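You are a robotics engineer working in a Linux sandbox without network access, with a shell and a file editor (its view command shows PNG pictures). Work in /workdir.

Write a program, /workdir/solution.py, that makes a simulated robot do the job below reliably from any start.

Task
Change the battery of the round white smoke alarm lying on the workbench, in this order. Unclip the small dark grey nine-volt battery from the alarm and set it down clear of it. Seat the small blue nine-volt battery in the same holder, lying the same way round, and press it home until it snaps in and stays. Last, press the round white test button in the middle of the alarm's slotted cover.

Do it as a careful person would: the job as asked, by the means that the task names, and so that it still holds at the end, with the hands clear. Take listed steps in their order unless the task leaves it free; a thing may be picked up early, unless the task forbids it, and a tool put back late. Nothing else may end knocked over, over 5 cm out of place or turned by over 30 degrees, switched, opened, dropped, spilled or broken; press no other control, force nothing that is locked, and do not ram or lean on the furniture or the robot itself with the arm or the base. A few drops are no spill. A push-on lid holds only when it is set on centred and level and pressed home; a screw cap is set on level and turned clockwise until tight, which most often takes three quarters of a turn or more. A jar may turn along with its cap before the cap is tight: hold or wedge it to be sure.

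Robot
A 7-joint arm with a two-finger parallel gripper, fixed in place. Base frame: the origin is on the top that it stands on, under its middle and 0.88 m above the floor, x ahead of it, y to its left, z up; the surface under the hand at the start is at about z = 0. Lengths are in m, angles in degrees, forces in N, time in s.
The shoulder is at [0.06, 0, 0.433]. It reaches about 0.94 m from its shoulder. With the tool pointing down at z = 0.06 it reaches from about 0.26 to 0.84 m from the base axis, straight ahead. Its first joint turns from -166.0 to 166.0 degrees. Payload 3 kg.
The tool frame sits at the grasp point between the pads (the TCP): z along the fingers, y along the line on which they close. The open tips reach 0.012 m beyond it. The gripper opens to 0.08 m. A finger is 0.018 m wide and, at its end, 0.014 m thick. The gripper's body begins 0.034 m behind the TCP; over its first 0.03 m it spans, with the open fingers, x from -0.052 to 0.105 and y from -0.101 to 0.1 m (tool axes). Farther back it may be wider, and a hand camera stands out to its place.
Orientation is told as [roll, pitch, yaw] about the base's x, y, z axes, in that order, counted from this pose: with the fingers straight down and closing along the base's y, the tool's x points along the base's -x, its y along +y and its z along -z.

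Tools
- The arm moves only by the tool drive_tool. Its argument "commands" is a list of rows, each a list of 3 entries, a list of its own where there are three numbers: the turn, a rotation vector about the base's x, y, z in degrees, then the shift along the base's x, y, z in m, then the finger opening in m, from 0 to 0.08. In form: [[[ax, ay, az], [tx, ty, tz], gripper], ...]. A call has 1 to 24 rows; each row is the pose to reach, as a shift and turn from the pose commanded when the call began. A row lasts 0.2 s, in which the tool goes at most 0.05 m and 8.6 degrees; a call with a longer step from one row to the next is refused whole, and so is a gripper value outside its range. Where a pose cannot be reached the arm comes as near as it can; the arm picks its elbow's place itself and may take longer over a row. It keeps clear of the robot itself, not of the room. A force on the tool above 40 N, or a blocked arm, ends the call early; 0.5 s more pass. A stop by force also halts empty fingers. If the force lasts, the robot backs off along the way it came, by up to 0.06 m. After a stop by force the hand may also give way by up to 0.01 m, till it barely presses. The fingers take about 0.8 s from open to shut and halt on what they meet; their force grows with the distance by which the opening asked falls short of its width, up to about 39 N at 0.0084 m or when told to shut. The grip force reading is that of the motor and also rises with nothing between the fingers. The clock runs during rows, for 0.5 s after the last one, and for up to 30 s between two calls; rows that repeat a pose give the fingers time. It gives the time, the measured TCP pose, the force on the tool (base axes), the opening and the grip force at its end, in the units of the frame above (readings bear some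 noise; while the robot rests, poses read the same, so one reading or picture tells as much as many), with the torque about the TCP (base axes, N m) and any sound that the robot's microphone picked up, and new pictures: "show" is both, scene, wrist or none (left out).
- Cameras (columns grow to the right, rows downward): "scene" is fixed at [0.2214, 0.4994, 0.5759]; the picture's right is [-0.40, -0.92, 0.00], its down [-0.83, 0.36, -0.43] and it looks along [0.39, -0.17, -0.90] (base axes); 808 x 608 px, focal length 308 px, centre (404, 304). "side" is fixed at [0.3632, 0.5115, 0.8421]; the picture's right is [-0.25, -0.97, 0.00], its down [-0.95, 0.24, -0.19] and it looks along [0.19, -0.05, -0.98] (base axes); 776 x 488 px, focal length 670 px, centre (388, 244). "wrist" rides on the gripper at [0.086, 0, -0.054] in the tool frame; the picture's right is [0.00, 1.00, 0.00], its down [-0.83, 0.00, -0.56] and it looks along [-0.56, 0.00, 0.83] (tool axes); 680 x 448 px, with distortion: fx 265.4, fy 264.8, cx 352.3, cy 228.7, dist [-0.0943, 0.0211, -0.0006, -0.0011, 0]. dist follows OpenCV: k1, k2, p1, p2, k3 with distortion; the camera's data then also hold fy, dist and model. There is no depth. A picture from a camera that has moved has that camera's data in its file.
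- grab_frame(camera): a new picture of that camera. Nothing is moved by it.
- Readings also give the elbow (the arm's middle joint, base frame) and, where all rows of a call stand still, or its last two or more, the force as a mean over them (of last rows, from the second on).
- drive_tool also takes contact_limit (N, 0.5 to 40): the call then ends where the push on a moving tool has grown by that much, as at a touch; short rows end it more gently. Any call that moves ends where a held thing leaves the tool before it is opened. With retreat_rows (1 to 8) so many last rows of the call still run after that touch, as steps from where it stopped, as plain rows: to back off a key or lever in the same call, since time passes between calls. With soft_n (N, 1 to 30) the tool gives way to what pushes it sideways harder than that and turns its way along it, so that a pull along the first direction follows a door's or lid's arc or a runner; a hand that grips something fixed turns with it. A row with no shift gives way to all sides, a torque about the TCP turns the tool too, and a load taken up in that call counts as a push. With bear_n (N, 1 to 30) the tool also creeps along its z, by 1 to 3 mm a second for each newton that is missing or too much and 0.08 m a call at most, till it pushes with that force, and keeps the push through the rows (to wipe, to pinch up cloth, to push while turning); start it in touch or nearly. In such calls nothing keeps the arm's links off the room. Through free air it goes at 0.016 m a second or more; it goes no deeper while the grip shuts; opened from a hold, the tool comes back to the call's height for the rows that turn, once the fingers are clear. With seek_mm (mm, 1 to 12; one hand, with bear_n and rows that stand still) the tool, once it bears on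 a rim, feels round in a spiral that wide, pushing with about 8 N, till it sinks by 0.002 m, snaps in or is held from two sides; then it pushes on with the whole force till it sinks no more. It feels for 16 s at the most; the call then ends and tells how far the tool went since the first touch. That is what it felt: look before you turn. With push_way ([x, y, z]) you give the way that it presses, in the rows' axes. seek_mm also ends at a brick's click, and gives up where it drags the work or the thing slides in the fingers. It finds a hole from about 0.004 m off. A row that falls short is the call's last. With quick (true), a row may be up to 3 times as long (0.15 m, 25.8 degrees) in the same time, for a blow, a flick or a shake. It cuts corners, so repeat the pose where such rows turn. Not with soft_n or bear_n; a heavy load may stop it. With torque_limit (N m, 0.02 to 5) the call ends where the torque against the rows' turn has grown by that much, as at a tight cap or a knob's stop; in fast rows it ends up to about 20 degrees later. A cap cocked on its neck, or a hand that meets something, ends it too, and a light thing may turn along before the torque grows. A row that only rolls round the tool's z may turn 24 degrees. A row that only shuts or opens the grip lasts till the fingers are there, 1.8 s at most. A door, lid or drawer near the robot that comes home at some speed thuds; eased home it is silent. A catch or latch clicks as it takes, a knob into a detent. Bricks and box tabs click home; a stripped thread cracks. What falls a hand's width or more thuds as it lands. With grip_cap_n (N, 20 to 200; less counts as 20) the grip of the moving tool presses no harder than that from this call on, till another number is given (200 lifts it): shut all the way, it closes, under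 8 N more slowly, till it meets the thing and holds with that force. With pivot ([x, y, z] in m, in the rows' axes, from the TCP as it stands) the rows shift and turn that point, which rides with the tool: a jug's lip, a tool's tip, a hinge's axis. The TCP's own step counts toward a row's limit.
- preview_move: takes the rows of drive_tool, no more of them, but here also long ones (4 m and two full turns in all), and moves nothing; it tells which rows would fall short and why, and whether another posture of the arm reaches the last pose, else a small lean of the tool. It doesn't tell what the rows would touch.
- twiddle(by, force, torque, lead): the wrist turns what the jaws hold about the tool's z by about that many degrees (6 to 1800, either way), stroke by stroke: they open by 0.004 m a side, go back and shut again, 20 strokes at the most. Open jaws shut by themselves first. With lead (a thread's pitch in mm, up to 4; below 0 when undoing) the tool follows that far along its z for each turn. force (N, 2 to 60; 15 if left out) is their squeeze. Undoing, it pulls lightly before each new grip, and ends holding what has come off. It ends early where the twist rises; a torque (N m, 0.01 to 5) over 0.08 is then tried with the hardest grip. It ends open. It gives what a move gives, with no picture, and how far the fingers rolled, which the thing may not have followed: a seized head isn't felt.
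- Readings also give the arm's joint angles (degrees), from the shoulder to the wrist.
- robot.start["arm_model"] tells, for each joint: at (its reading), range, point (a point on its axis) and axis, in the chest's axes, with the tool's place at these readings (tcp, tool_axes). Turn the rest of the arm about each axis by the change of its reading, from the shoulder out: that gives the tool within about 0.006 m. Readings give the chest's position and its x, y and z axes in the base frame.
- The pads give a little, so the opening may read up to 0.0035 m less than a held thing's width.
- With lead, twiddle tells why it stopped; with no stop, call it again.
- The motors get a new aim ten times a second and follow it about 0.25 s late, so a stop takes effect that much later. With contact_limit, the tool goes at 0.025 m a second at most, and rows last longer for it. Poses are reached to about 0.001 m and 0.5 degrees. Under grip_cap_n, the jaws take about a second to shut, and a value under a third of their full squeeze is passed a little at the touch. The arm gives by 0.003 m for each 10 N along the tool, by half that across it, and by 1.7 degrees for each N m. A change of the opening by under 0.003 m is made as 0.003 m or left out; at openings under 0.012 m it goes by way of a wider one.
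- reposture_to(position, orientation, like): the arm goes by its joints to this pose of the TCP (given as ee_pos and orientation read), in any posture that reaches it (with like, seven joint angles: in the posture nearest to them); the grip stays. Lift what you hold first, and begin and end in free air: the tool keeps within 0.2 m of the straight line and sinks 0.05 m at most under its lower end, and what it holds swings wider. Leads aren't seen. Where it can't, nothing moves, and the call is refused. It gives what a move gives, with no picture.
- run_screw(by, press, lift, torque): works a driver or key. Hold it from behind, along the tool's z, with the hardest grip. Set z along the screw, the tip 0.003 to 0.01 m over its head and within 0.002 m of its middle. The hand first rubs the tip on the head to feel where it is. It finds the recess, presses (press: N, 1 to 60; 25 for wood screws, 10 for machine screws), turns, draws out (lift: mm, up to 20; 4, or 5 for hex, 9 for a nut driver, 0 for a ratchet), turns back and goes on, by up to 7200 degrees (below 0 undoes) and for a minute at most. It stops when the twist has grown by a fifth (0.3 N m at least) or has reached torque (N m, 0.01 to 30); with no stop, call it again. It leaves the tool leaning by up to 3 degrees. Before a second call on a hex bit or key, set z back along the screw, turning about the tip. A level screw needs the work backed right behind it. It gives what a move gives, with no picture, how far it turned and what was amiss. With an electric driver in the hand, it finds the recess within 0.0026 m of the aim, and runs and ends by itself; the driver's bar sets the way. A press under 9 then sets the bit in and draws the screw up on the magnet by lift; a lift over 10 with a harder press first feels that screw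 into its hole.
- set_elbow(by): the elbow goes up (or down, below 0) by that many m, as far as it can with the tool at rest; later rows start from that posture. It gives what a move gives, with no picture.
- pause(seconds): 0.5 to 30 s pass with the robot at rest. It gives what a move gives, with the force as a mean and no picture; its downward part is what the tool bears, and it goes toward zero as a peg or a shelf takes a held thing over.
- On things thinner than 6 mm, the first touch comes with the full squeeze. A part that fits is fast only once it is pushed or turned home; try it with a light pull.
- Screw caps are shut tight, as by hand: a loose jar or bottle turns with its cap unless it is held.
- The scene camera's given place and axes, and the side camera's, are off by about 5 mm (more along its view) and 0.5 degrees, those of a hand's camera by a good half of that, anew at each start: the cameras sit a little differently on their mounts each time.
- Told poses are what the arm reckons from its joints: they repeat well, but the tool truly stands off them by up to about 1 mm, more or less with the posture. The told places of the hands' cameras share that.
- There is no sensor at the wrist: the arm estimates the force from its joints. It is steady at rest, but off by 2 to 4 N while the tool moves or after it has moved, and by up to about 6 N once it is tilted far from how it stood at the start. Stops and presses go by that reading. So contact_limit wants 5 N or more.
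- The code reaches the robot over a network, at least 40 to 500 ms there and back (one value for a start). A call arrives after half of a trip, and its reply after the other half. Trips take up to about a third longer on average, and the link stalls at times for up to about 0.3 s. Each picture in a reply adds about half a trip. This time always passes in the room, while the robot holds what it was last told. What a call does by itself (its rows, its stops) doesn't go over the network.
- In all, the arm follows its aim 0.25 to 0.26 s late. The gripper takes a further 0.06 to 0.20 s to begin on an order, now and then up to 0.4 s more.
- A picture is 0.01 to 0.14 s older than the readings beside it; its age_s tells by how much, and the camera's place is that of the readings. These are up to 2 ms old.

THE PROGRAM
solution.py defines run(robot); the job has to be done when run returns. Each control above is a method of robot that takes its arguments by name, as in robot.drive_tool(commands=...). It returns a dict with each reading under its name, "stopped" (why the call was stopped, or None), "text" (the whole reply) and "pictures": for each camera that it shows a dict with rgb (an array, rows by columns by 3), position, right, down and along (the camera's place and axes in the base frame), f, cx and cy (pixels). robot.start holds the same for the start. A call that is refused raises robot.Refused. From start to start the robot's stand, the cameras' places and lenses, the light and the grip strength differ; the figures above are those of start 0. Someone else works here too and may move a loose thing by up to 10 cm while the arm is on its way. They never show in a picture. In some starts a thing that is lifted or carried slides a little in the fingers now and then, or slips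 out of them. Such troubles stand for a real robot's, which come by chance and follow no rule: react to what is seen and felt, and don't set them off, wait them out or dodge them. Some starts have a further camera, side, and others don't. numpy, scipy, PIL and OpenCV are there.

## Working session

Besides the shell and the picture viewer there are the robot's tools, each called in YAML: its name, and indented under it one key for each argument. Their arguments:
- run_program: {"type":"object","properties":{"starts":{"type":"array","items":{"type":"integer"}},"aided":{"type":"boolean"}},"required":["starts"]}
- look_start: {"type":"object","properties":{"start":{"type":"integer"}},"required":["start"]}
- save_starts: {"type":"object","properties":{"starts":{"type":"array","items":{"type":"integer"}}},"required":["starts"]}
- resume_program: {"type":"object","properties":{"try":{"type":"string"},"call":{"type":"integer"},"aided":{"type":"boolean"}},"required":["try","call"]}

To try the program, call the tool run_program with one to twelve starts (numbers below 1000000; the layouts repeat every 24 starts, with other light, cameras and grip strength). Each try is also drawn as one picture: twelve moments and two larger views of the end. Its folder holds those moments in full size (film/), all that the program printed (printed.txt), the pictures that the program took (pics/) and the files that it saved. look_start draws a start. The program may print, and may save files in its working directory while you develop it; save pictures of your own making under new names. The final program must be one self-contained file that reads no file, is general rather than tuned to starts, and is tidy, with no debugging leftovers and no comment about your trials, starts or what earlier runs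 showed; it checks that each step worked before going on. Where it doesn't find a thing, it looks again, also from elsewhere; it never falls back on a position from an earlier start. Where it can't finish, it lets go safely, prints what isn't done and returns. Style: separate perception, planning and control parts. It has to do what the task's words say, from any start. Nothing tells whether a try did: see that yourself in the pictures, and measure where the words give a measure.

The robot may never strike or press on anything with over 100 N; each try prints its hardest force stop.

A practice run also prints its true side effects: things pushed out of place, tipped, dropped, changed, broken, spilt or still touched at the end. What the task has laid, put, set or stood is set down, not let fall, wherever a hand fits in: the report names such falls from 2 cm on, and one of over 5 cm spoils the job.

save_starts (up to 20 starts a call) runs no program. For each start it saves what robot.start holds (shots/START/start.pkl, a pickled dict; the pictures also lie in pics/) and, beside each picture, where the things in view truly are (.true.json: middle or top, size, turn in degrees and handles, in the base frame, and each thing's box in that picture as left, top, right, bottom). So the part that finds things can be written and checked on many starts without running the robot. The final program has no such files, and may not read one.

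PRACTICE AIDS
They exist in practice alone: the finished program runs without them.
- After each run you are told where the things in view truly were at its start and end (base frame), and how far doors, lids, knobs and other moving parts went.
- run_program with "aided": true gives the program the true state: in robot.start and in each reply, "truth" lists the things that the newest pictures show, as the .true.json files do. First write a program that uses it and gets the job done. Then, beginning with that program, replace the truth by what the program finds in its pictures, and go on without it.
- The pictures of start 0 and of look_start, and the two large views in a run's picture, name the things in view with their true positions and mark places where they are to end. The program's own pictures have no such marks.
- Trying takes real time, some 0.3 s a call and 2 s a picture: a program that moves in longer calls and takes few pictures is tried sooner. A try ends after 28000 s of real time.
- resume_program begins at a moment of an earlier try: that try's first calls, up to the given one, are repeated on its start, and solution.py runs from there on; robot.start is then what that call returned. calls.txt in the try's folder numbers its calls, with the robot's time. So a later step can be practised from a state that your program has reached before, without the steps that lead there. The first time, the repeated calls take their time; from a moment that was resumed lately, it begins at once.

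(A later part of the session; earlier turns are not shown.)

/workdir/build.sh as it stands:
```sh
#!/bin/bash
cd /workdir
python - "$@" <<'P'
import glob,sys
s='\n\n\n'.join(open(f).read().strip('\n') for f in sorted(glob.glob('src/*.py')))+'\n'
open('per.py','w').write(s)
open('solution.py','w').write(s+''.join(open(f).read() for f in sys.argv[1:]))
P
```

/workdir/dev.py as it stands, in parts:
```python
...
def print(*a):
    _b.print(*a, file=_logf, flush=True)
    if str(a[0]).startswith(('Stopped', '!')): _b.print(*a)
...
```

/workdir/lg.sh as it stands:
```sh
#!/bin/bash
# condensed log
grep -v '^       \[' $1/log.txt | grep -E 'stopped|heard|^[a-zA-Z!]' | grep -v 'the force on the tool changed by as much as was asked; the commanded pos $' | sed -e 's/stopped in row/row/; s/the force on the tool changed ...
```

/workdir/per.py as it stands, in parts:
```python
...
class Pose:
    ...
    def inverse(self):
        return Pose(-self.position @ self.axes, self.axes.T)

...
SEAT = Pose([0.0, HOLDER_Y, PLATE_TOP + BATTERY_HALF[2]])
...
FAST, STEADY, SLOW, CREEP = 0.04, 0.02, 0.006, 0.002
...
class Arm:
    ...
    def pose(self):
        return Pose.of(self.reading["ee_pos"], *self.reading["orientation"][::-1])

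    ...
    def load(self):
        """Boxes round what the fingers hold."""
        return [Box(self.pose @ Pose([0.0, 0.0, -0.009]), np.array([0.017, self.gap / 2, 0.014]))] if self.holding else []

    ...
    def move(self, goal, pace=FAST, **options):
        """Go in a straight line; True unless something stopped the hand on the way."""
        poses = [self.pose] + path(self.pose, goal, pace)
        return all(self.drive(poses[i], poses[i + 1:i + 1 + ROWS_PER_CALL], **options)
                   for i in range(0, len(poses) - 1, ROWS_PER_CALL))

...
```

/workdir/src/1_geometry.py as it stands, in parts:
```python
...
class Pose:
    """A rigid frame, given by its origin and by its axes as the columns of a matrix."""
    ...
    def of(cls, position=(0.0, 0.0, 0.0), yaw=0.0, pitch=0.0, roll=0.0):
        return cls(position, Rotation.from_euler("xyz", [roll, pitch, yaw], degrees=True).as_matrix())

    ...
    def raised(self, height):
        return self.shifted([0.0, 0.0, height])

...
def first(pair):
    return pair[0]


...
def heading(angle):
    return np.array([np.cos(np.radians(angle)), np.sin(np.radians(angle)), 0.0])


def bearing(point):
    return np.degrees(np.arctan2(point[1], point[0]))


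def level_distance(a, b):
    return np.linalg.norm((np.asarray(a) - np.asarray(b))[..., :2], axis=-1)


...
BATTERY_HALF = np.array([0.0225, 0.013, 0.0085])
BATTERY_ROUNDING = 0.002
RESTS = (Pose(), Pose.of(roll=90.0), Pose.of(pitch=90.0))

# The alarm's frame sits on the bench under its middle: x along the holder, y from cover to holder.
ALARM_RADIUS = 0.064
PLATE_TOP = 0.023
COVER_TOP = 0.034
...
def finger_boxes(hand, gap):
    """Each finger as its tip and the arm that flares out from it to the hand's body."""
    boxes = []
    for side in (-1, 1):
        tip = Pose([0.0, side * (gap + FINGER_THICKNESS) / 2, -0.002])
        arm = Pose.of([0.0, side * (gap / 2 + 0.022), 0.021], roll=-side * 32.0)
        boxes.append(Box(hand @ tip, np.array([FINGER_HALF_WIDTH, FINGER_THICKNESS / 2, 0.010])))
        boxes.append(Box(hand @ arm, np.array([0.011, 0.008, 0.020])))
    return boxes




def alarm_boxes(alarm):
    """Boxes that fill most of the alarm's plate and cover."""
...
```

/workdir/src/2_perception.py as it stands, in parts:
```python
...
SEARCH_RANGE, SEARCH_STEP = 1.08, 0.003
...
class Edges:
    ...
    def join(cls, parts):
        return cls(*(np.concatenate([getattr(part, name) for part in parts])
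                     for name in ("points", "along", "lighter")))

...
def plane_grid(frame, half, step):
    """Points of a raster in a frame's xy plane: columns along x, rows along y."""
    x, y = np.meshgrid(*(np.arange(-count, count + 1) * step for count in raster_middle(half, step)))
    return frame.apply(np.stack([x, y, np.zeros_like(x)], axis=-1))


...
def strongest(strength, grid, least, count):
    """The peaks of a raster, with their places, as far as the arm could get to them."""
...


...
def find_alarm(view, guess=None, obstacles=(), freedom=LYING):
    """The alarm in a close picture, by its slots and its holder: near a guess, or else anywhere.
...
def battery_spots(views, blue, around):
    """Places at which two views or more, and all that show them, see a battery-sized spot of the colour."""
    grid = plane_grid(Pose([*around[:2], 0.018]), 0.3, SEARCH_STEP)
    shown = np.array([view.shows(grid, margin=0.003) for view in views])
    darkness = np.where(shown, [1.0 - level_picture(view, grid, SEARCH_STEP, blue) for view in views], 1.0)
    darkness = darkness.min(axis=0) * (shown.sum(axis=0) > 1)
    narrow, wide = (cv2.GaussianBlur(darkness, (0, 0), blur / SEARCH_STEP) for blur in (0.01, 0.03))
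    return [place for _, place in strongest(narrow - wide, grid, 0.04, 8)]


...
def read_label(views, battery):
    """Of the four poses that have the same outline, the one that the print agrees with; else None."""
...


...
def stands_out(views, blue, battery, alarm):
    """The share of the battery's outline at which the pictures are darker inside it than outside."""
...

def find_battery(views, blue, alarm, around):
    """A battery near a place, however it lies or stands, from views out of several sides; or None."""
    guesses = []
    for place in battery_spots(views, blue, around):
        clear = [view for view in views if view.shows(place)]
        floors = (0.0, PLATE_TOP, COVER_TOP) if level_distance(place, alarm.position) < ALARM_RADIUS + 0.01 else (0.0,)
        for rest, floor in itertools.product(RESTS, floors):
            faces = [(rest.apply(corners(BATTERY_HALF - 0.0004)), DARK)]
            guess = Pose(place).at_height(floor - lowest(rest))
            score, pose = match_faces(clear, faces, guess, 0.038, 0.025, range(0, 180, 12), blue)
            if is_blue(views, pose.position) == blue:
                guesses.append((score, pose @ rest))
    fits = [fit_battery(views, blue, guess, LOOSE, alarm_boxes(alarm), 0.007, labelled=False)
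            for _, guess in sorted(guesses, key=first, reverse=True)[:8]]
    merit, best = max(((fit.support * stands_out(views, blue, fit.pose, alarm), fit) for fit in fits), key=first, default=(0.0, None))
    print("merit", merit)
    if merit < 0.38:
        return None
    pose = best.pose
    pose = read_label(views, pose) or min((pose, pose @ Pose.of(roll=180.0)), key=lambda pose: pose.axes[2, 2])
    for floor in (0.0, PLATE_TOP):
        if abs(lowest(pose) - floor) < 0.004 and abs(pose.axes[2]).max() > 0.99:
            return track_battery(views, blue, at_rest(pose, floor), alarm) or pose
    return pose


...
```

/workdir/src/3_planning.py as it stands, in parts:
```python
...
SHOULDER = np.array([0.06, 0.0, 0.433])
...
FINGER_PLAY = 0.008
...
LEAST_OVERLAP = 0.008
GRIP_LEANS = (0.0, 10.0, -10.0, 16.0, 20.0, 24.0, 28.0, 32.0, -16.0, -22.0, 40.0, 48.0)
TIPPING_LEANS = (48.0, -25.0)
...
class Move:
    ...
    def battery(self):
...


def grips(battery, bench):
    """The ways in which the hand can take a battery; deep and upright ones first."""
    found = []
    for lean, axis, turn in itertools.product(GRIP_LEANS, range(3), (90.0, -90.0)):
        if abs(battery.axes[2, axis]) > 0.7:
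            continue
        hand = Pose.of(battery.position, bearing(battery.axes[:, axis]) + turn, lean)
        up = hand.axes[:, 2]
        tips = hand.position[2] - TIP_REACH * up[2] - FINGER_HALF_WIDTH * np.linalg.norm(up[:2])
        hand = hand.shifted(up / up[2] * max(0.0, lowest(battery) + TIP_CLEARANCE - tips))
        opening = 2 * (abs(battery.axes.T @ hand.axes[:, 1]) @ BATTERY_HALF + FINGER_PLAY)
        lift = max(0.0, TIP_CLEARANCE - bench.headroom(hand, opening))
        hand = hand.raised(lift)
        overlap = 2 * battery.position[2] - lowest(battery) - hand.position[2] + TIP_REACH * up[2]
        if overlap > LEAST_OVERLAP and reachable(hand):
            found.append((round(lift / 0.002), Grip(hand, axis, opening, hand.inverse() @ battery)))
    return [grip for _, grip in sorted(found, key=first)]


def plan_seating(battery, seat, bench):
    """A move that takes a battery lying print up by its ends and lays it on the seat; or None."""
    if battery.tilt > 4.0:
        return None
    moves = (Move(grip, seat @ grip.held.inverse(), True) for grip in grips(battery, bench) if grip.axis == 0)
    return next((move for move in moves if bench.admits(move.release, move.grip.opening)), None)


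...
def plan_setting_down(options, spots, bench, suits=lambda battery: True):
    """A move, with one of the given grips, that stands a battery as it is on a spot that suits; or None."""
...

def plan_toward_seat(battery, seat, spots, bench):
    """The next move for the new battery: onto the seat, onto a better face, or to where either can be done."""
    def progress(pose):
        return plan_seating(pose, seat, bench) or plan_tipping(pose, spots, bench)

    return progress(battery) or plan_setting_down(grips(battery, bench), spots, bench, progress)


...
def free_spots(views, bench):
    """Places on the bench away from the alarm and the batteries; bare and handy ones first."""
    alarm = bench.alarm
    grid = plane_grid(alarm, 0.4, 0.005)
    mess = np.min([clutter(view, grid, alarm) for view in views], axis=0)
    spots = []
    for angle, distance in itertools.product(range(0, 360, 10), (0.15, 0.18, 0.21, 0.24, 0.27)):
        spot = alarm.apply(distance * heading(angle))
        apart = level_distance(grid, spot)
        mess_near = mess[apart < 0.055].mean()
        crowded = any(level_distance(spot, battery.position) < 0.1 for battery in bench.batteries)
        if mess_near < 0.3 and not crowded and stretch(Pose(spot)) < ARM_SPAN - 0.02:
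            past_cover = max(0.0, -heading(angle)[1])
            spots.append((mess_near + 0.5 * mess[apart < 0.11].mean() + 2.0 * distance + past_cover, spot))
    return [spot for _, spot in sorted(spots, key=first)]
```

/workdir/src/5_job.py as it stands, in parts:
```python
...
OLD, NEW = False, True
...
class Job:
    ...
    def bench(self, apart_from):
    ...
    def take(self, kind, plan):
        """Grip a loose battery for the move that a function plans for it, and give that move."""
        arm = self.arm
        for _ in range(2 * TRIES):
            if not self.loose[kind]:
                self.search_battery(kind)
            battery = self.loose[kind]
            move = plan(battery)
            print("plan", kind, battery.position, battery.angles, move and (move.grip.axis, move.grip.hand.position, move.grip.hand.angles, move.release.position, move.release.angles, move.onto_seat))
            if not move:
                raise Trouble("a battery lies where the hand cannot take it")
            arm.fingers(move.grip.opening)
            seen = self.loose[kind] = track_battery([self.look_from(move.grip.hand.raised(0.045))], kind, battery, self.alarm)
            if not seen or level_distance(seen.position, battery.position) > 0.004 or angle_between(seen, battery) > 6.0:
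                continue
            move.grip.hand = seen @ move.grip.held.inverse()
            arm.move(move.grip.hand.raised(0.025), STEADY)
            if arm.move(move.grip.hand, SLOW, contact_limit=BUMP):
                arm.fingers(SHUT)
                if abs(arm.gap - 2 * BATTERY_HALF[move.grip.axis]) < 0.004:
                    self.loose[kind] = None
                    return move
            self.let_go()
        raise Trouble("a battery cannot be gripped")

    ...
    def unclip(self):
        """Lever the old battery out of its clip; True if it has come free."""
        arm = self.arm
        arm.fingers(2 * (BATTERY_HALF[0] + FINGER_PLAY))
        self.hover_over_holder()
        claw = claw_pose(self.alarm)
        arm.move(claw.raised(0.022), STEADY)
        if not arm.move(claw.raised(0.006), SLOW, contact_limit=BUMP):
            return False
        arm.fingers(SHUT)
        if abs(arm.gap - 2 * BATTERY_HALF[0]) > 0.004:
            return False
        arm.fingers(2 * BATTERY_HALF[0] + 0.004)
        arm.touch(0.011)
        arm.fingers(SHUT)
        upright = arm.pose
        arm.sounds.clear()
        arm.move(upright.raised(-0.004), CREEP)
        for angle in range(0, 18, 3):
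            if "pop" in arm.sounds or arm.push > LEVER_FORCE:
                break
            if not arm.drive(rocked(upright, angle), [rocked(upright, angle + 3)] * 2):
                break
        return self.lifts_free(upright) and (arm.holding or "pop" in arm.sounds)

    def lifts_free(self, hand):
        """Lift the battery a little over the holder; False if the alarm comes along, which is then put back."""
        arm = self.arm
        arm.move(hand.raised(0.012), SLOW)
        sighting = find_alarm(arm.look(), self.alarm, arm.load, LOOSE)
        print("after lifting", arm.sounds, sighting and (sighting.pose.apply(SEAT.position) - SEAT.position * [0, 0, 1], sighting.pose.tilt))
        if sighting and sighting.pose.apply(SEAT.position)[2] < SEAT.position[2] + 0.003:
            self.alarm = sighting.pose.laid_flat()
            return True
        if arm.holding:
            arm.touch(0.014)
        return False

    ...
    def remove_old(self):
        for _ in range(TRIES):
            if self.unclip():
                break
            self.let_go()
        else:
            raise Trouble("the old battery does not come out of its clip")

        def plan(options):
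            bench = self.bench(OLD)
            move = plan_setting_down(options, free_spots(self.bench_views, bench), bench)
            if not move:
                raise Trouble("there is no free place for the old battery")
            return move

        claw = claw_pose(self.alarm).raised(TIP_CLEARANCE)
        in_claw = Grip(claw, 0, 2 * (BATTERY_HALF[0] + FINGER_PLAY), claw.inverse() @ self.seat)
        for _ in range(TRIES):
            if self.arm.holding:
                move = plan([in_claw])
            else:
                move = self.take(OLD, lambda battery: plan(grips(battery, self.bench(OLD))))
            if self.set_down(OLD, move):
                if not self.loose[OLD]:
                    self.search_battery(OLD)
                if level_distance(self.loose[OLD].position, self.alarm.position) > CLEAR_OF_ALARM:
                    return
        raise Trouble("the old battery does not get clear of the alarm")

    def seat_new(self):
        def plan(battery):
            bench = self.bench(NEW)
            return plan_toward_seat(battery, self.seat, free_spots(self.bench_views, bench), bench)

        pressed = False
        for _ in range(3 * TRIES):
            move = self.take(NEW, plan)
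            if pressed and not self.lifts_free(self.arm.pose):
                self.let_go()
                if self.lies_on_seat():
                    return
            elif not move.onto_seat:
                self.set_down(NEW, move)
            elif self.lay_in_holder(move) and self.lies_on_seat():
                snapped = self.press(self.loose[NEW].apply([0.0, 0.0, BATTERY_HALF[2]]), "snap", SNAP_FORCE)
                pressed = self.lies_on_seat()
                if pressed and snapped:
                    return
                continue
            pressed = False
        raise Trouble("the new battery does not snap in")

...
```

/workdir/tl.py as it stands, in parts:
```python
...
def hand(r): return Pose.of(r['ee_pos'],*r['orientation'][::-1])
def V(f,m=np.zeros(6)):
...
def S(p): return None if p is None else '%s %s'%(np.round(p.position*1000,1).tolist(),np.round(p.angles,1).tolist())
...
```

View /workdir/v/a.png

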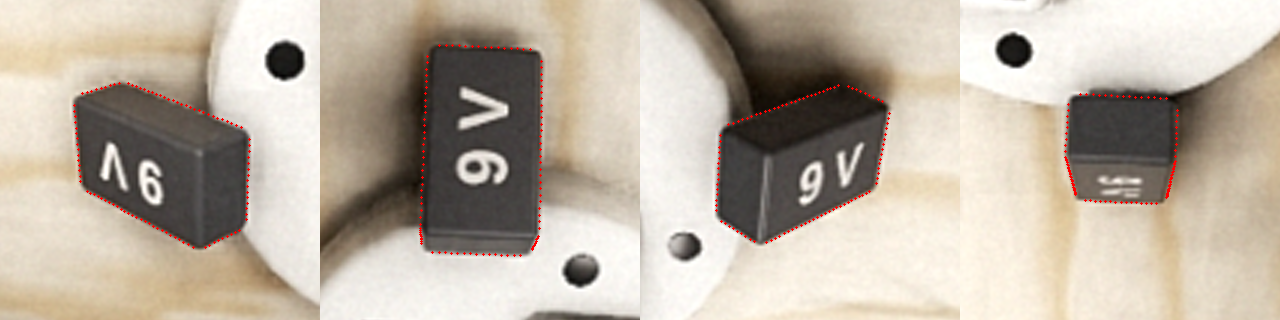

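```bash
cd /workdir && python - <<'P'
def edit(p, *pairs):
    s=open(p).read()
    for a,b in pairs:
        assert s.count(a)==1,(a,s.count(a))
        s=s.replace(a,b)
    open(p,'w').write(s)

edit('src/1_geometry.py',
("RESTS = (Pose(), Pose.of(roll=90.0), Pose.of(pitch=90.0))\n",
 "RESTS = [Pose(), Pose.of(roll=90.0), Pose.of(pitch=90.0)]\nPROPPED = [Pose.of(**{name: angle}) for name in (\"pitch\", \"roll\") for angle in (45.0, -45.0)]\n"),
("    return boxes\n\n\n\n\ndef alarm_boxes","    return boxes\n\n\ndef alarm_boxes"))

edit('src/2_perception.py',
("""    grid = plane_grid(Pose([*around[:2], 0.018]), 0.3, SEARCH_STEP)
""","""    grid = plane_grid(Pose([*around[:2], 0.018]), 0.26, SEARCH_STEP)
"""),
("strongest(narrow - wide, grid, 0.04, 8)]","strongest((narrow - wide) * (level_distance(grid, around) < 0.19), grid, 0.04, 6)]"),
("""        floors = (0.0, PLATE_TOP, COVER_TOP) if level_distance(place, alarm.position) < ALARM_RADIUS + 0.01 else (0.0,)
        for rest, floor in itertools.product(RESTS, floors):
""","""        for rest, floor in ways_to_lie(place, alarm):
"""),
("""def find_battery(views""",'''def ways_to_lie(place, alarm):
    """The attitudes that a battery may have at a place, each with the height of its lowest point."""
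    from_rim = level_distance(place, alarm.position) - ALARM_RADIUS
    ways = list(itertools.product(RESTS + PROPPED * int(from_rim < 0.035), [0.0])) if from_rim > -0.02 else []
    if from_rim < 0.01:
        ways += [*itertools.product(RESTS + PROPPED, [PLATE_TOP]), *itertools.product(RESTS, [COVER_TOP])]
    return ways


def find_battery(views'''),
("reverse=True)[:8]]","reverse=True)[:12]]"))

edit('src/3_planning.py',
("28.0, 32.0, -16.0, -22.0, 40.0, 48.0)","28.0, 32.0, -16.0, -22.0, 36.0, 40.0)\nGRIP_SKEWS = (0.0, 12.0, -12.0, 24.0, -24.0, 36.0, -36.0, 45.0)"),
("def grips(battery, bench):","def grips(battery, bench, skew=0.0):"),
("bearing(battery.axes[:, axis]) + turn, lean)","bearing(battery.axes[:, axis]) + turn + skew, lean)"),
("""def plan_seating(""",'''def any_grips(battery, bench):
    """The most nearly square grips that the arm can get to."""
    return next(filter(None, (grips(battery, bench, skew) for skew in GRIP_SKEWS)), [])


def plan_seating('''),
("plan_setting_down(grips(battery, bench), spots, bench, progress)","plan_setting_down(any_grips(battery, bench), spots, bench, progress)"),
('''"""Places on the bench away from the alarm and the batteries; bare and handy ones first."""''',
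 '''"""Places on the bench to which the way leads clear of the test button; bare and handy ones first."""'''),
("itertools.product(range(0, 360, 10), (0.15","itertools.product(range(-10, 200, 10), (0.15"),
("""            past_cover = max(0.0, -heading(angle)[1])
            spots.append((mess_near + 0.5 * mess[apart < 0.11].mean() + 2.0 * distance + past_cover, spot))
""","""            detour = distance + level_distance(spot, SHOULDER)
            spots.append((mess_near + 0.5 * mess[apart < 0.11].mean() + 2.0 * distance + detour, spot))
"""))

edit('src/5_job.py',
("plan(grips(battery, self.bench(OLD)))","plan(any_grips(battery, self.bench(OLD)))"),
("if abs(arm.gap - 2 * BATTERY_HALF[move.grip.axis]) < 0.004:","if 2 * BATTERY_HALF[move.grip.axis] - 0.004 < arm.gap < move.grip.opening - FINGER_PLAY:"),
("""        return self.lifts_free(upright) and (arm.holding or "pop" in arm.sounds)

    def lifts_free(self, hand):""","""        return self.lifts_free() and (arm.holding or "pop" in arm.sounds)

    def lifts_free(self):"""),
("arm.move(hand.raised(0.012), SLOW)","arm.move(arm.pose.raised(0.012), SLOW)"),
("self.lifts_free(self.arm.pose)","self.lifts_free()"))
P
./build.sh dev.py
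cat > t13.py <<'E'
from tl import *
import re,glob,sys
for d in sys.argv[1:]:
    L=open(d+'/log.txt').read().split('\n')
    m=np.array([float(x) for x in re.search(r'calibrated \[(.*?)\]','\n'.join(L)).group(1).split()])*[1e-3,1e-3,1e-3,1,1,1]
    ns=[(int(l.split()[0][1:]),'remove_old' not in l) for l in L if 'search_battery>look_from>look' in l]
    for i in range(0,len(ns),4):
        if i>=12: break
        fs=[d+'/r%03d.pkl'%n for n,_ in ns[i:i+4]]; blue=ns[i][1]
        views=[V(f,m) for f in fs]
        T={t['name']:t for f in fs for t in pickle.load(open(f,'rb'))['truth']}
        a=T['smoke alarm']; alarm=Pose.of([*a['centre'][:2],0],a['yaw'])
        s=next(filter(None,(find_alarm(v,alarm) for v in views)),None); alarm=s.pose if s else alarm
        t0=time.time(); b=find_battery(views,blue,alarm,views[1].hand.position)
        t=T.get(('new' if blue else 'old')+' nine volt battery')
        print('   ',d[5:],ns[i],S(b),t and (t['centre'],t['yaw'],t['tilt']),'%.1fs'%(time.time()-t0))
E
python t13.py runs/016_start{1,3,4,6,7,8} 2>&1 | paste - - ; python t9.py 2>&1 | tail -40 | cut -c1-150
```

```text
merit 0.41208509547609906	    016_start1 (36, False) [507.5, 517.2, 31.5] [-0.0, 0.0, -136.0] ([0.507, 0.518, 0.031], -136.0, 0) 3.3s
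merit 0.8245098039215687	    016_start1 (74, True) [540.1, 570.1, 31.5] [0.0, 0.0, 120.5] ([0.539, 0.571, 0.031], 120.0, 0) 3.2s
merit 0.49198225041650645	    016_start3 (37, False) [521.0, 463.7, 31.5] [-0.0, 0.0, -138.4] ([0.52, 0.465, 0.031], -138.0, 0) 4.0s
merit 0.2860438292964244	    016_start3 (52, False) None ([0.52, 0.465, 0.031], -138.0, 0) 2.3s
merit 0.5731449442522107	    016_start3 (63, False) [521.5, 463.0, 31.5] [0.0, 0.0, -138.6] ([0.52, 0.465, 0.031], -138.0, 0) 3.5s
merit 0.7225346020761246	    016_start4 (52, False) [478.3, 492.1, 31.5] [0.0, 0.0, -120.6] ([0.478, 0.492, 0.031], -121.0, 0) 3.9s
merit 0.9730392156862745	    016_start4 (90, True) [539.0, 564.2, 36.1] [31.8, 0.2, 127.1] ([0.539, 0.564, 0.036], 127.0, 32) 3.0s
merit 0.5508298090478021	    016_start6 (35, False) [533.0, 474.4, 31.5] [-0.0, 0.0, -135.1] ([0.533, 0.473, 0.031], -135.0, 0) 3.0s
merit 0.27947584262463154	    016_start6 (51, False) None ([0.533, 0.473, 0.031], -135.0, 0) 3.0s
merit 0.6214496352630763	    016_start6 (62, False) [533.1, 474.5, 31.5] [0.0, 0.0, -134.5] ([0.533, 0.473, 0.031], -135.0, 0) 3.8s
merit 0.49291138023836994	    016_start7 (41, False) [504.6, 514.9, 31.5] [0.0, 0.0, -131.4] ([0.504, 0.515, 0.031], -131.0, 0) 4.5s
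merit 0.832564398308343	    016_start7 (79, True) [547.8, 564.1, 31.5] [-0.0, 0.0, 114.3] ([0.547, 0.565, 0.031], 114.0, 0) 4.1s
merit 0.7720027553505062	    016_start8 (51, False) [424.3, 445.3, 21.5] [0.8, 41.9, -132.0] ([0.424, 0.445, 0.021], -132.0, 42) 4.6s
merit 0.7903210303729334	    016_start8 (60, False) [424.2, 445.4, 21.3] [-0.8, 41.8, -132.4] ([0.424, 0.445, 0.021], -132.0, 42) 4.5s
merit 0.7185268979386626	    016_start8 (69, False) [424.3, 445.3, 21.5] [0.1, 41.9, -132.0] ([0.424, 0.445, 0.021], -132.0, 42) 2.8s
0 alarm [np.float64(1.0), np.float64(1.0), np.float64(1.0), np.float64(1.0), np.float64(1.0), np.float64(1.0), np.float64(1.0), np.float64(1.0), np.fl
Traceback (most recent call last):
  File "/workdir/t9.py", line 12, in <module>
    print('  ',n,idx[0],p and (np.round((p.position-t['centre'])*1000,1).tolist(),round(p.tilt),t['tilt'],round(p.yaw),t['yaw']),last[:4],'%.1fs'%(tim
                                                                                                                                 ~~~~^^^^
IndexError: invalid index to scalar variable.
```

```bash
cd /workdir && for s in 1 4 6 7; do ./lg.sh runs/016_start$s 210 | tail -n +5 | grep -v "^held\|^on seat"; echo; done; cat t9.py
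```

```text
after lifting ['pop'] (array([0.5171, 0.5239, 0.0001]), np.float64(0.47212655734724573))
!dropped old [0.0109 0.0238]
merit 0.4104671280276817
plan False [0.5075 0.5172 0.0315] [  -0.        0.     -136.0902] (0, array([0.5075, 0.5172, 0.0375]), array([  0.    ,   0.    , -46.0902]), array([0.3908, 0.4396, 0.0145]), array([  0.    ,   0.    , -46.0902
#54 90.6 remove_old>set_down>touch>move [0.3911, 0.4395, 0.0153] [0.0, -0.1, -46.3] F [-1.0, -0.1, 0.7] g 0.0442 row 11: touch
plan True [0.5604 0.6571 0.0085] [  0.       0.     134.5012] (0, array([0.5576, 0.6544, 0.0171]), array([   0.    ,   24.    , -135.4988]), array([0.52  , 0.5214, 0.0401]), array([ -0.    ,  24.    , -46.4346]
!dropped new [-0.0381  0.0066]
merit 0.8221405228758171
plan True [0.5401 0.5701 0.0315] [  0.       0.     120.4787] (0, array([0.5401, 0.5701, 0.0375]), array([   0.    ,   -0.    , -149.5213]), array([0.5175, 0.5245, 0.0375]), array([ -0.    ,   0.    , -46.5099]
#110 183.9 seat_new>press [0.5188, 0.5241, 0.0524] [0.0, -0.1, -46.5] F [-0.4, -1.2, 16.0] g 0.0  {'heard': 'snap'}
#121 199.0 test_alarm>press [0.48, 0.5616, 0.0495] [0.1, 0.3, -47.0] F [-1.9, -1.1, 2.9] g 0.0  {'heard': 'click'}
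#124 202.9 test_alarm>press>move [0.4787, 0.5605, 0.0792] [0.0, -0.1, -47.0] F [-0.2, 0.6, -1.8] g 0.0  {'heard': 'click'}

#29 51.8 remove_old>unclip>lifts_free>move [0.5193, 0.5235, 0.042] [-0.1, -0.3, -44.5] F [-3.2, 0.5, -2.2] g 0.0442  {'heard': 'snap'}
after lifting ['pop', 'snap'] None
#44 73.1 remove_old>unclip [0.5193, 0.5252, 0.0349] [0.0, -2.6, -44.0] F [-3.1, -1.4, 7.3] g 0.0442  {'heard': 'pop'}
after lifting ['pop'] (array([0.5173, 0.5235, 0.0001]), np.float64(0.1031114055821775))
!dropped old [0.0391 0.0202]
merit 0.7217736767909779
plan False [0.4783 0.4921 0.0315] [   0.        0.     -120.6444] (0, array([0.4783, 0.4921, 0.0375]), array([  0.    ,   0.    , -30.6444]), array([0.3927, 0.4335, 0.0145]), array([  0.    ,   0.    , -30.6444
#70 123.7 remove_old>set_down>touch>move [0.3927, 0.4335, 0.0154] [0.0, 0.0, -31.1] F [-1.1, -0.3, 1.5] g 0.0442 row 11: touch
plan True [0.5581 0.6579 0.0085] [  0.       0.     135.2414] (0, array([0.5554, 0.6551, 0.0171]), array([   0.    ,   24.    , -134.7586]), array([0.5187, 0.5202, 0.0401]), array([ -0.    ,  24.    , -44.2129]
!dropped new [-0.0346  0.0112]
merit 0.9730392156862745
plan True [0.539  0.5642 0.0362] [ 31.786    0.1873 127.142 ] (0, array([0.539 , 0.5642, 0.0375]), array([   0.   ,   -0.   , -142.858]), array([0.6217, 0.4561, 0.0155]), array([   0.   ,    0.   , -142.858]), 
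#107 199.2 seat_new>set_down>touch>move [0.6221, 0.4568, 0.0146] [0.0, 0.2, -142.9] F [-1.3, -0.6, 2.2] g 0.0445 row 13: touch
plan True [0.6208 0.4564 0.0085] [  0.       0.     125.7523] (0, array([0.6208, 0.4564, 0.0145]), array([   0.    ,   -0.    , -144.2477]), array([0.5164, 0.5224, 0.0375]), array([ -0.   ,   0.   , -44.294]), 
#139 246.6 seat_new>press [0.5173, 0.5225, 0.0524] [0.2, 0.0, -44.6] F [-0.7, 0.6, 16.8] g 0.0  {'heard': 'snap'}
#151 264.8 test_alarm>press [0.4778, 0.5578, 0.0488] [0.0, 0.0, -44.1] F [-2.4, -0.7, 4.0] g 0.0  {'heard': 'click'}

after lifting ['pop'] (array([0.5553, 0.4921, 0.0002]), np.float64(0.17753511699169072))
!dropped old [0.0265 0.0224]
merit 0.42823604537600485
plan False [0.6384 0.1516 0.0115] [171.9415  -4.4758 155.0677] (0, array([0.6384, 0.1516, 0.0145]), array([ 0.    , -0.    , 65.0677]), array([0.4303, 0.4046, 0.0149]), array([ 0.    , -0.    , 65.0677]), False
merit 0.2845059592464437
merit 0.6187363834422658
plan False [0.5331 0.4745 0.0315] [   0.        0.     -134.5307] (0, array([0.5331, 0.4745, 0.0375]), array([  0.    ,   0.    , -44.5307]), array([0.4304, 0.4047, 0.0145]), array([  0.    ,   0.    , -44.5307
#80 143.3 remove_old>set_down>touch>move [0.4306, 0.4053, 0.0154] [0.3, -0.2, -44.5] F [-0.8, -0.5, 0.9] g 0.0444 row 11: touch
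plan True [0.594  0.6234 0.0085] [  0.       0.     135.0998] (0, array([0.5918, 0.6212, 0.0169]), array([   0.    ,   20.    , -134.9002]), array([0.5574, 0.4897, 0.0399]), array([ -0.    ,  20.    , -45.2322]
!dropped new [-0.0742 -0.0144]
merit 0.8708938120702826
plan True [0.5824 0.5756 0.0085] [  0.     -0.    134.864] (0, array([0.5815, 0.5747, 0.0159]), array([  -0.   ,   10.   , -135.136]), array([0.5563, 0.491 , 0.0389]), array([  0.   ,  10.   , -45.256]), True)
#137 233.3 seat_new>press [0.5556, 0.4924, 0.0519] [0.2, 0.0, -45.5] F [-0.8, -1.6, 19.6] g 0.0  {'heard': 'snap'}
#148 247.3 test_alarm>press [0.5174, 0.5285, 0.0493] [0.0, -0.1, -45.2] F [0.0, 0.3, 4.1] g 0.0  {'heard': 'click'}
#149 248.3 test_alarm>press [0.5166, 0.5281, 0.0482] [0.0, -0.1, -45.6] F [0.9, 0.9, 3.8] g 0.0  {'heard': 'click'}

after lifting [] (array([0.5186, 0.5239, 0.0003]), np.float64(0.3088223843093809))
!dropped old [0.0176 0.023 ]
merit 0.49516211713443553
plan False [0.5046 0.5149 0.0315] [   0.        0.     -131.4389] (0, array([0.5046, 0.5149, 0.0375]), array([  0.    ,   0.    , -41.4389]), array([0.3914, 0.4402, 0.0145]), array([  0.    ,   0.    , -41.4389
#59 93.9 remove_old>set_down>touch>move [0.3924, 0.4407, 0.0151] [0.1, 0.2, -41.1] F [-0.1, -1.5, 0.8] g 0.0445 row 12: touch
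plan True [0.5604 0.6567 0.0085] [  0.       0.     134.7663] (0, array([0.5577, 0.654 , 0.0171]), array([   0.    ,   24.    , -135.2337]), array([0.5212, 0.5211, 0.0401]), array([ -0.    ,  24.    , -46.8492]
!dropped new [-0.0283  0.0124]
merit 0.8302896321927463
plan True [0.5478 0.5641 0.0315] [ -0.      0.    114.285] (0, array([0.5478, 0.5641, 0.0375]), array([   0.   ,   -0.   , -155.715]), array([0.5188, 0.5239, 0.0375]), array([ -0.    ,  -0.    , -46.9271]), Tru
#116 185.7 seat_new>press [0.5193, 0.5233, 0.0521] [0.1, 0.1, -47.2] F [-1.0, -1.3, 18.7] g 0.0  {'heard': 'snap'}
#129 201.8 test_alarm>press [0.4822, 0.5599, 0.0485] [0.0, 0.0, -47.7] F [0.7, 0.0, 4.0] g 0.0  {'heard': 'click'}
#132 205.5 test_alarm>press>move [0.4813, 0.56, 0.0785] [0.0, 0.1, -47.8] F [-0.1, 0.0, 0.0] g 0.0  {'heard': 'click'}

from tl import *
import sys
def W(r,m): return View(r['pictures']['wrist'],hand(r),r['finger_gap'],m)
for k in (0,1,3,4,6,7,8,9):
    out,m,T=pickle.load(open(f'runs/014_start{k}/set.pkl','rb'))
    al=Pose.of([*T['smoke alarm']['centre'][:2],0],T['smoke alarm']['yaw'])
    s=[find_alarm(W(r,m),al) for r in out]; print(k,'alarm',[x and round(x.support,2) for x in s])
    for idx,n in (((0,1,2),'old'),((3,4,5),'old'),((0,1,2),'new'),((6,7,8),'new')):
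        t0=time.time(); t=T[n+' nine volt battery']; vs=[W(out[i],m) for i in idx]
        per.print=lambda *a: globals().__setitem__('last',a[1])
        p=find_battery(vs,n=='new',al,al.position)
        print('  ',n,idx[0],p and (np.round((p.position-t['centre'])*1000,1).tolist(),round(p.tilt),t['tilt'],round(p.yaw),t['yaw']),last[:4],'%.1fs'%(time.time()-t0))
```

```bash
cd /workdir && cat > ed.py <<'E'
def edit(p, *pairs):
    s=open(p).read()
    for a,b in pairs:
        assert s.count(a)==1,(a,s.count(a))
        s=s.replace(a,b)
    open(p,'w').write(s)
E
python - <<'P'
from ed import edit
edit('src/2_perception.py',
("""    merit, best = max(((fit.support * stands_out(views, blue, fit.pose, alarm), fit) for fit in fits), key=first, default=(0.0, None))
    print("merit", merit)
    if merit < 0.38:
        return None
    pose = best.pose
""","""    merits = [fit.support * (1.0 if read_label(views, fit.pose) else stands_out(views, blue, fit.pose, alarm))
              for fit in fits]
    print("merit", np.round(merits, 2))
    if max(merits, default=0.0) < 0.42:
        return None
    pose = fits[np.argmax(merits)].pose
"""))
P
./build.sh dev.py
sed -i 's/last\[:4\]/max(last,default=0)/; s/print(k,.alarm.,.*$/print(k)/' t9.py
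python t13.py runs/016_start{1,3,4,6,7,8} 2>&1 | paste - - | cut -c1-220; python t9.py 2>&1 | cut -c1-150
cat > t14.py <<'E'
from tl import *
import re,glob,sys
for d in sys.argv[1:]:
    L=open(d+'/log.txt').read().split('\n')
    m=np.array([float(x) for x in re.search(r'calibrated \[(.*?)\]','\n'.join(L)).group(1).split()])*[1e-3,1e-3,1e-3,1,1,1]
    ns=[int(l.split()[0][1:]) for l in L if 'survey' in l and 'look_from>look' in l][-4:]
    fs=[d+'/r%03d.pkl'%n for n in ns]; views=[V(f,m) for f in fs]
    T={t['name']:t for f in fs for t in pickle.load(open(f,'rb'))['truth']}
    a=T['smoke alarm']; alarm=find_alarm(views[2],Pose.of([*a['centre'][:2],0],a['yaw'])).pose
    b=find_battery(views,False,alarm,alarm.position); print(d,b and S((alarm@SEAT).inverse()@b))
E
python t14.py runs/016_start{1,3,4,6,7,8} | paste - - 
```

```text
merit [0.06 0.01 0.31 0.58 0.58 0.39 0.37 0.2  0.44 0.44 0.56 0.58]	    016_start1 (36, False) [507.5, 517.2, 31.5] [-0.0, 0.0, -136.0] ([0.507, 0.518, 0.031], -136.0, 0) 4.6s
merit [0.87 0.56 0.49 0.3  0.87 0.86 0.86 0.43 0.29 0.09 0.26 0.12]	    016_start1 (74, True) [540.1, 570.1, 31.5] [0.0, 0.0, 120.5] ([0.539, 0.571, 0.031], 120.0, 0) 3.6s
merit [0.05 0.63 0.17 0.02 0.14 0.02 0.24 0.13 0.18 0.24 0.38 0.15]	    016_start3 (37, False) [521.0, 463.7, 31.5] [-0.0, 0.0, -138.4] ([0.52, 0.465, 0.031], -138.0, 0) 4.2s
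merit [0.11 0.28 0.23 0.21 0.29 0.14 0.12 0.15 0.18 0.13 0.19 0.2 ]	    016_start3 (52, False) None ([0.52, 0.465, 0.031], -138.0, 0) 2.5s
merit [0.65 0.31 0.17 0.38 0.47 0.07 0.08 0.25 0.13 0.65 0.12 0.35]	    016_start3 (63, False) [521.5, 463.0, 31.5] [0.0, 0.0, -138.6] ([0.52, 0.465, 0.031], -138.0, 0) 3.8s
merit [0.86 0.38 0.39 0.22 0.1  0.86 0.22 0.11 0.23 0.25 0.06 0.03]	    016_start4 (52, False) [478.3, 492.1, 31.5] [0.0, 0.0, -120.6] ([0.478, 0.492, 0.031], -121.0, 0) 4.1s
merit [0.97 0.63 0.97 0.97 0.29 0.59 0.88 0.21 0.81 0.21 0.18 0.17]	    016_start4 (90, True) [539.0, 564.2, 36.1] [31.8, 0.2, 127.1] ([0.539, 0.564, 0.036], 127.0, 32) 3.0s
merit [0.36 0.   0.01 0.   0.01 0.   0.26 0.73 0.34 0.71 0.37 0.1 ]	    016_start6 (35, False) [533.0, 474.4, 31.5] [-0.0, 0.0, -135.1] ([0.533, 0.473, 0.031], -135.0, 0) 3.1s
merit [0.24 0.23 0.17 0.2  0.19 0.12 0.28 0.13 0.17 0.18 0.14 0.15]	    016_start6 (51, False) None ([0.533, 0.473, 0.031], -135.0, 0) 2.7s
merit [0.34 0.75 0.14 0.4  0.37 0.75 0.08 0.01 0.09 0.   0.23 0.37]	    016_start6 (62, False) [533.1, 474.5, 31.5] [0.0, 0.0, -134.5] ([0.533, 0.473, 0.031], -135.0, 0) 2.7s
merit [0.69 0.69 0.03 0.31 0.31 0.11 0.13 0.48 0.08 0.48 0.14 0.09]	    016_start7 (41, False) [504.6, 514.9, 31.5] [0.0, 0.0, -131.4] ([0.504, 0.515, 0.031], -131.0, 0) 3.7s
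merit [0.9  0.46 0.49 0.3  0.44 0.36 0.43 0.27 0.33 0.13 0.28 0.16]	    016_start7 (79, True) [547.8, 564.1, 31.5] [-0.0, 0.0, 114.3] ([0.547, 0.565, 0.031], 114.0, 0) 3.1s
merit [0.84 0.23 0.18 0.25 0.08 0.22 0.19 0.03 0.25 0.23 0.2  0.05]	    016_start8 (51, False) [424.3, 445.3, 21.5] [0.8, 41.9, -132.0] ([0.424, 0.445, 0.021], -132.0, 42) 4.0s
merit [0.85 0.12 0.17 0.19 0.17 0.11 0.18 0.31 0.18 0.22 0.   0.13]	    016_start8 (60, False) [424.2, 445.4, 21.3] [-0.8, 41.8, -132.4] ([0.424, 0.445, 0.021], -132.0, 42) 4.2s
merit [0.78 0.32 0.35 0.33 0.25 0.09 0.17 0.   0.07 0.15 0.29 0.02]	    016_start8 (69, False) [424.3, 445.3, 21.5] [0.1, 41.9, -132.0] ([0.424, 0.445, 0.021], -132.0, 42) 3.4s
0
   old 0 ([-0.7, -1.0, -0.5], 90, 90, -74, -87.0) 0.91 2.9s
   old 3 ([-0.0, -1.0, -0.5], 90, 90, -48, -87.0) 0.89 2.7s
   new 0 ([0.0, -1.5, -0.5], 180, 180, 152, 153.0) 0.72 1.0s
   new 6 ([-0.6, -1.1, -0.5], 180, 180, 152, 153.0) 0.68 0.6s
1
   old 0 ([-0.3, -0.6, -0.5], 180, 180, 61, -119.0) 0.85 2.9s
   old 3 ([0.1, -0.6, -0.5], 180, 180, 60, -119.0) 0.69 3.2s
   new 0 ([0.2, -0.3, -0.5], 90, 90, -38, 97.0) 0.86 1.7s
   new 6 ([0.3, -0.1, -0.5], 90, 90, -160, 97.0) 0.99 1.4s
3
   old 0 ([1.7, -1.5, 0.5], 0, 0, -99, -99.0) 0.76 3.7s
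   old 3 ([2.0, -1.4, -0.8], 0, 0, -99, -99.0) 0.64 4.3s
   new 0 ([1.7, -1.3, -1.0], 3, 0, 168, 168.0) 0.89 2.7s
   new 6 ([1.6, -1.6, -1.0], 0, 0, 168, 168.0) 0.88 1.6s
4
   old 0 ([-0.7, -0.0, 0.5], 180, 180, 44, -136.0) 0.47 2.7s
   old 3 ([-1.4, 0.1, 0.9], 172, 180, 45, -136.0) 0.46 2.9s
   new 0 ([0.1, 0.3, -0.5], 90, 90, 29, 13.0) 0.78 1.3s
   new 6 ([-0.0, -0.6, -0.5], 90, 90, -160, 13.0) 0.99 1.2s
6
   old 0 ([-0.4, 0.7, -0.5], 0, 0, -137, -137.0) 0.89 2.1s
   old 3 ([-0.4, 1.2, -0.5], 0, 0, -137, -137.0) 0.8 3.5s
   new 0 ([-0.3, 0.7, 0.5], 34, 35, -137, -137.0) 0.96 1.9s
   new 6 ([-0.4, 0.9, 0.4], 34, 35, -137, -137.0) 0.94 1.6s
7
   old 0 ([1.2, -0.8, -0.5], 180, 180, 70, 70.0) 0.65 2.3s
   old 3 ([1.6, -0.4, -0.5], 180, 180, 70, 70.0) 0.87 2.6s
   new 0 ([0.8, -1.0, -0.5], 0, 0, -135, -135.0) 0.98 1.1s
   new 6 ([0.6, -0.8, -0.5], 0, 0, -135, -135.0) 0.96 0.9s
8
   old 0 ([0.3, 0.3, -0.5], 90, 90, -80, -148.0) 0.96 2.8s
   old 3 ([0.7, 0.4, -0.5], 90, 90, 80, -148.0) 0.88 2.7s
   new 0 ([0.4, 0.2, 0.5], 0, 0, 134, 134.0) 0.89 2.1s
   new 6 ([0.6, 0.4, 0.5], 0, 0, 134, 134.0) 0.97 2.0s
9
   old 0 ([0.5, 0.7, 0.5], 9, 9, -145, -144.0) 0.81 3.2s
   old 3 ([0.6, 0.5, 0.8], 9, 9, -145, -144.0) 0.73 3.6s
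   new 0 ([0.0, 0.1, -0.5], 0, 0, -108, -108.0) 0.9 0.7s
   new 6 ([0.4, 0.8, -0.5], 0, 0, -108, -108.0) 0.82 0.7s
merit [0.34 0.57 0.24 0.48 0.27 0.17 0.58 0.17 0.17 0.31 0.14 0.16]	runs/016_start1 [-0.6, -1.4, 2.9] [-18.0, -2.9, -0.8]
merit [0.57 0.35 0.24 0.51 0.31 0.17 0.55 0.16 0.16 0.1  0.27 0.24]	runs/016_start3 [-0.8, -1.6, 4.4] [-28.1, -2.5, -0.6]
merit [0.34 0.55 0.22 0.46 0.35 0.15 0.6  0.16 0.17 0.31 0.27 0.15]	runs/016_start4 [-0.6, -1.2, 2.0] [-17.1, -0.7, -0.4]
merit [0.32 0.55 0.22 0.45 0.56 0.56 0.08 0.16 0.16 0.14 0.27 0.19]	runs/016_start6 [-0.8, -1.6, 3.9] [-24.3, -6.1, -1.7]
merit [0.56 0.34 0.25 0.47 0.53 0.17 0.55 0.18 0.17 0.3  0.08 0.07]	runs/016_start7 [-0.4, -1.4, 2.8] [-16.1, -2.1, -0.6]
merit [0.3  0.55 0.2  0.44 0.59 0.13 0.57 0.22 0.17 0.26 0.11 0.14]	runs/016_start8 [-0.5, -1.1, 3.1] [-24.2, -1.0, -0.2]
```

```bash
cd /workdir && grep "unclip" runs/016_start7/log.txt | sed 's/remove_old>//' | cut -c1-250 | tail -16; grep "unclip" runs/016_start4/log.txt | sed 's/remove_old>//' | cut -c1-200 | head -24 | tail -16; grep -A1 "lifts_free>look" runs/016_start{4,8}/log.txt | grep "smo"
```

```text
#20 32.4 unclip>hover_over_holder>hover>look_from>look [0.5222, 0.5248, 0.0748] [0.0, -0.1, -45.5] F [0.8, -1.1, 0.9] g 0.061  
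#21 33.3 unclip>move [0.5223, 0.5255, 0.0576] [0.0, -0.1, -45.0] F [0.2, -0.5, 0.2] g 0.061  
#22 34.5 unclip>move [0.5207, 0.5252, 0.0407] [0.0, -0.1, -45.0] F [0.1, -0.9, 1.2] g 0.061  
#23 36.4 unclip>fingers [0.5207, 0.5249, 0.0402] [0.0, 0.3, -44.9] F [0.2, -0.6, 0.4] g 0.0442  
#24 37.6 unclip>fingers [0.5207, 0.5249, 0.0402] [0.0, 0.3, -44.9] F [-0.3, -0.6, 0.4] g 0.0493  
#25 39.4 unclip>touch>move [0.521, 0.5251, 0.0344] [0.0, 0.3, -44.9] F [0.0, -0.3, 0.0] g 0.0493 stopped in row 6: the force on the tool changed by as much as was asked; the commanded pos 
#26 41.2 unclip>fingers [0.521, 0.5253, 0.0344] [0.0, 0.3, -44.9] F [0.0, -0.9, 0.3] g 0.0445  {'heard': 'pop'}
#27 42.2 unclip>move [0.5215, 0.5257, 0.0344] [0.1, 0.2, -44.9] F [0.2, -1.6, 7.3] g 0.0445  
#28 43.2 unclip [0.5211, 0.5263, 0.0349] [0.1, -2.7, -45.1] F [-0.3, -0.6, 7.7] g 0.0445  
#29 44.2 unclip [0.5209, 0.5268, 0.0355] [0.3, -5.8, -44.8] F [0.8, -0.6, 7.0] g 0.0445  
#30 45.2 unclip [0.5208, 0.5272, 0.0359] [0.0, -8.6, -44.9] F [0.7, -2.0, 9.7] g 0.0445  
#31 46.1 unclip [0.52, 0.5279, 0.0366] [-0.2, -11.4, -45.1] F [-0.7, -2.7, 10.5] g 0.0445  
#32 47.1 unclip [0.5193, 0.5285, 0.0371] [-0.2, -14.4, -44.7] F [1.2, -3.3, 9.8] g 0.0445  
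#33 48.1 unclip [0.5191, 0.5292, 0.0379] [0.0, -17.7, -44.8] F [-0.2, -1.8, 10.3] g 0.0445  
#34 49.3 unclip>lifts_free>move [0.5189, 0.5242, 0.0406] [-0.3, 0.1, -45.1] F [-0.4, -1.0, -0.6] g 0.0445  
#35 50.1 unclip>lifts_free>look [0.5194, 0.5241, 0.0408] [-0.2, 0.0, -45.1] F [-0.7, -0.9, -1.0] g 0.0445  
#25 46.5 unclip>touch>move [0.5209, 0.5258, 0.0348] [-0.1, -0.2, -44.5] F [-2.6, -2.4, 2.4] g 0.0493 stopped in row 6: the force on the tool changed by as much as was asked; the commanded pos 
#26 48.3 unclip>fingers [0.5205, 0.5249, 0.0348] [-0.1, -0.2, -44.6] F [-2.5, -1.6, 2.8] g 0.0442  
#27 49.5 unclip>move [0.5215, 0.5261, 0.0348] [0.0, -0.2, -44.5] F [-3.7, -2.7, 9.1] g 0.0442  
#28 50.6 unclip [0.5207, 0.527, 0.0351] [0.0, -3.1, -44.5] F [-1.3, -0.3, 8.6] g 0.0442  {'heard': 'pop'}
#29 51.8 unclip>lifts_free>move [0.5193, 0.5235, 0.042] [-0.1, -0.3, -44.5] F [-3.2, 0.5, -2.2] g 0.0442  {'heard': 'snap'}
#30 52.8 unclip>lifts_free>look [0.5198, 0.5235, 0.0427] [-0.1, -0.2, -44.5] F [-1.8, 1.2, -1.8] g 0.0442  
#31 55.0 unclip>lifts_free>touch>move [0.52, 0.5232, 0.0353] [-0.1, -0.2, -44.5] F [-1.3, 0.9, -1.2] g 0.0442 stopped in row 6: the force on the tool changed by as much as was asked; the commanded pos
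#34 58.7 unclip>fingers [0.5199, 0.5237, 0.0748] [-0.1, -0.2, -44.5] F [-3.2, 0.7, 0.1] g 0.0603  
#35 59.7 unclip>hover_over_holder>hover>look_from>hop>move [0.5204, 0.5257, 0.0747] [-0.1, -0.2, -44.5] F [-3.3, -0.2, 0.8] g 0.0603  
#36 60.7 unclip>hover_over_holder>hover>look_from>look [0.5204, 0.5258, 0.0748] [-0.1, -0.2, -44.5] F [-3.3, -0.2, 0.7] g 0.0603  
#37 61.9 unclip>move [0.5187, 0.5231, 0.0578] [0.4, 0.0, -44.0] F [-2.3, 0.7, 0.7] g 0.0603  
#38 63.3 unclip>move [0.519, 0.5236, 0.0414] [-0.4, 0.2, -44.0] F [-2.7, -1.1, 0.3] g 0.0603  
#39 65.2 unclip>fingers [0.519, 0.5237, 0.0404] [-0.4, 0.2, -44.0] F [-3.0, -1.4, 0.0] g 0.0441  
#40 66.5 unclip>fingers [0.5191, 0.5238, 0.0404] [-0.4, 0.2, -44.0] F [-3.0, -1.1, -0.1] g 0.049  
#41 68.6 unclip>touch>move [0.5194, 0.5243, 0.0349] [-0.3, 0.2, -44.0] F [-1.7, -0.3, 1.0] g 0.049 stopped in row 6: the force on the tool changed by as much as was asked; the commanded pos 
#42 70.7 unclip>fingers [0.5194, 0.5238, 0.035] [-0.3, 0.2, -43.9] F [-1.3, -0.9, 0.7] g 0.0442  
runs/016_start4/log.txt-       [('smo', [0.5, 0.542, 0.025], -135.0, 1), ('old', [0.519, 0.524, 0.039], -134.0, 1), ('new', [0.559, 0.657, 0.009], 135.0, 0)]
runs/016_start4/log.txt-       [('smo', [0.499, 0.542, 0.017], -135.0, 0), ('old', [0.518, 0.523, 0.039], -135.0, 1), ('new', [0.559, 0.657, 0.009], 135.0, 0)]
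runs/016_start8/log.txt-       [('smo', [0.466, 0.509, 0.026], -135.0, 1), ('old', [0.484, 0.491, 0.039], -135.0, 1), ('new', [0.524, 0.622, 0.009], 135.0, 0)]
runs/016_start8/log.txt-       [('smo', [0.467, 0.509, 0.017], -136.0, 0), ('old', [0.484, 0.488, 0.039], -135.0, 1), ('new', [0.524, 0.622, 0.009], 135.0, 0)]
```

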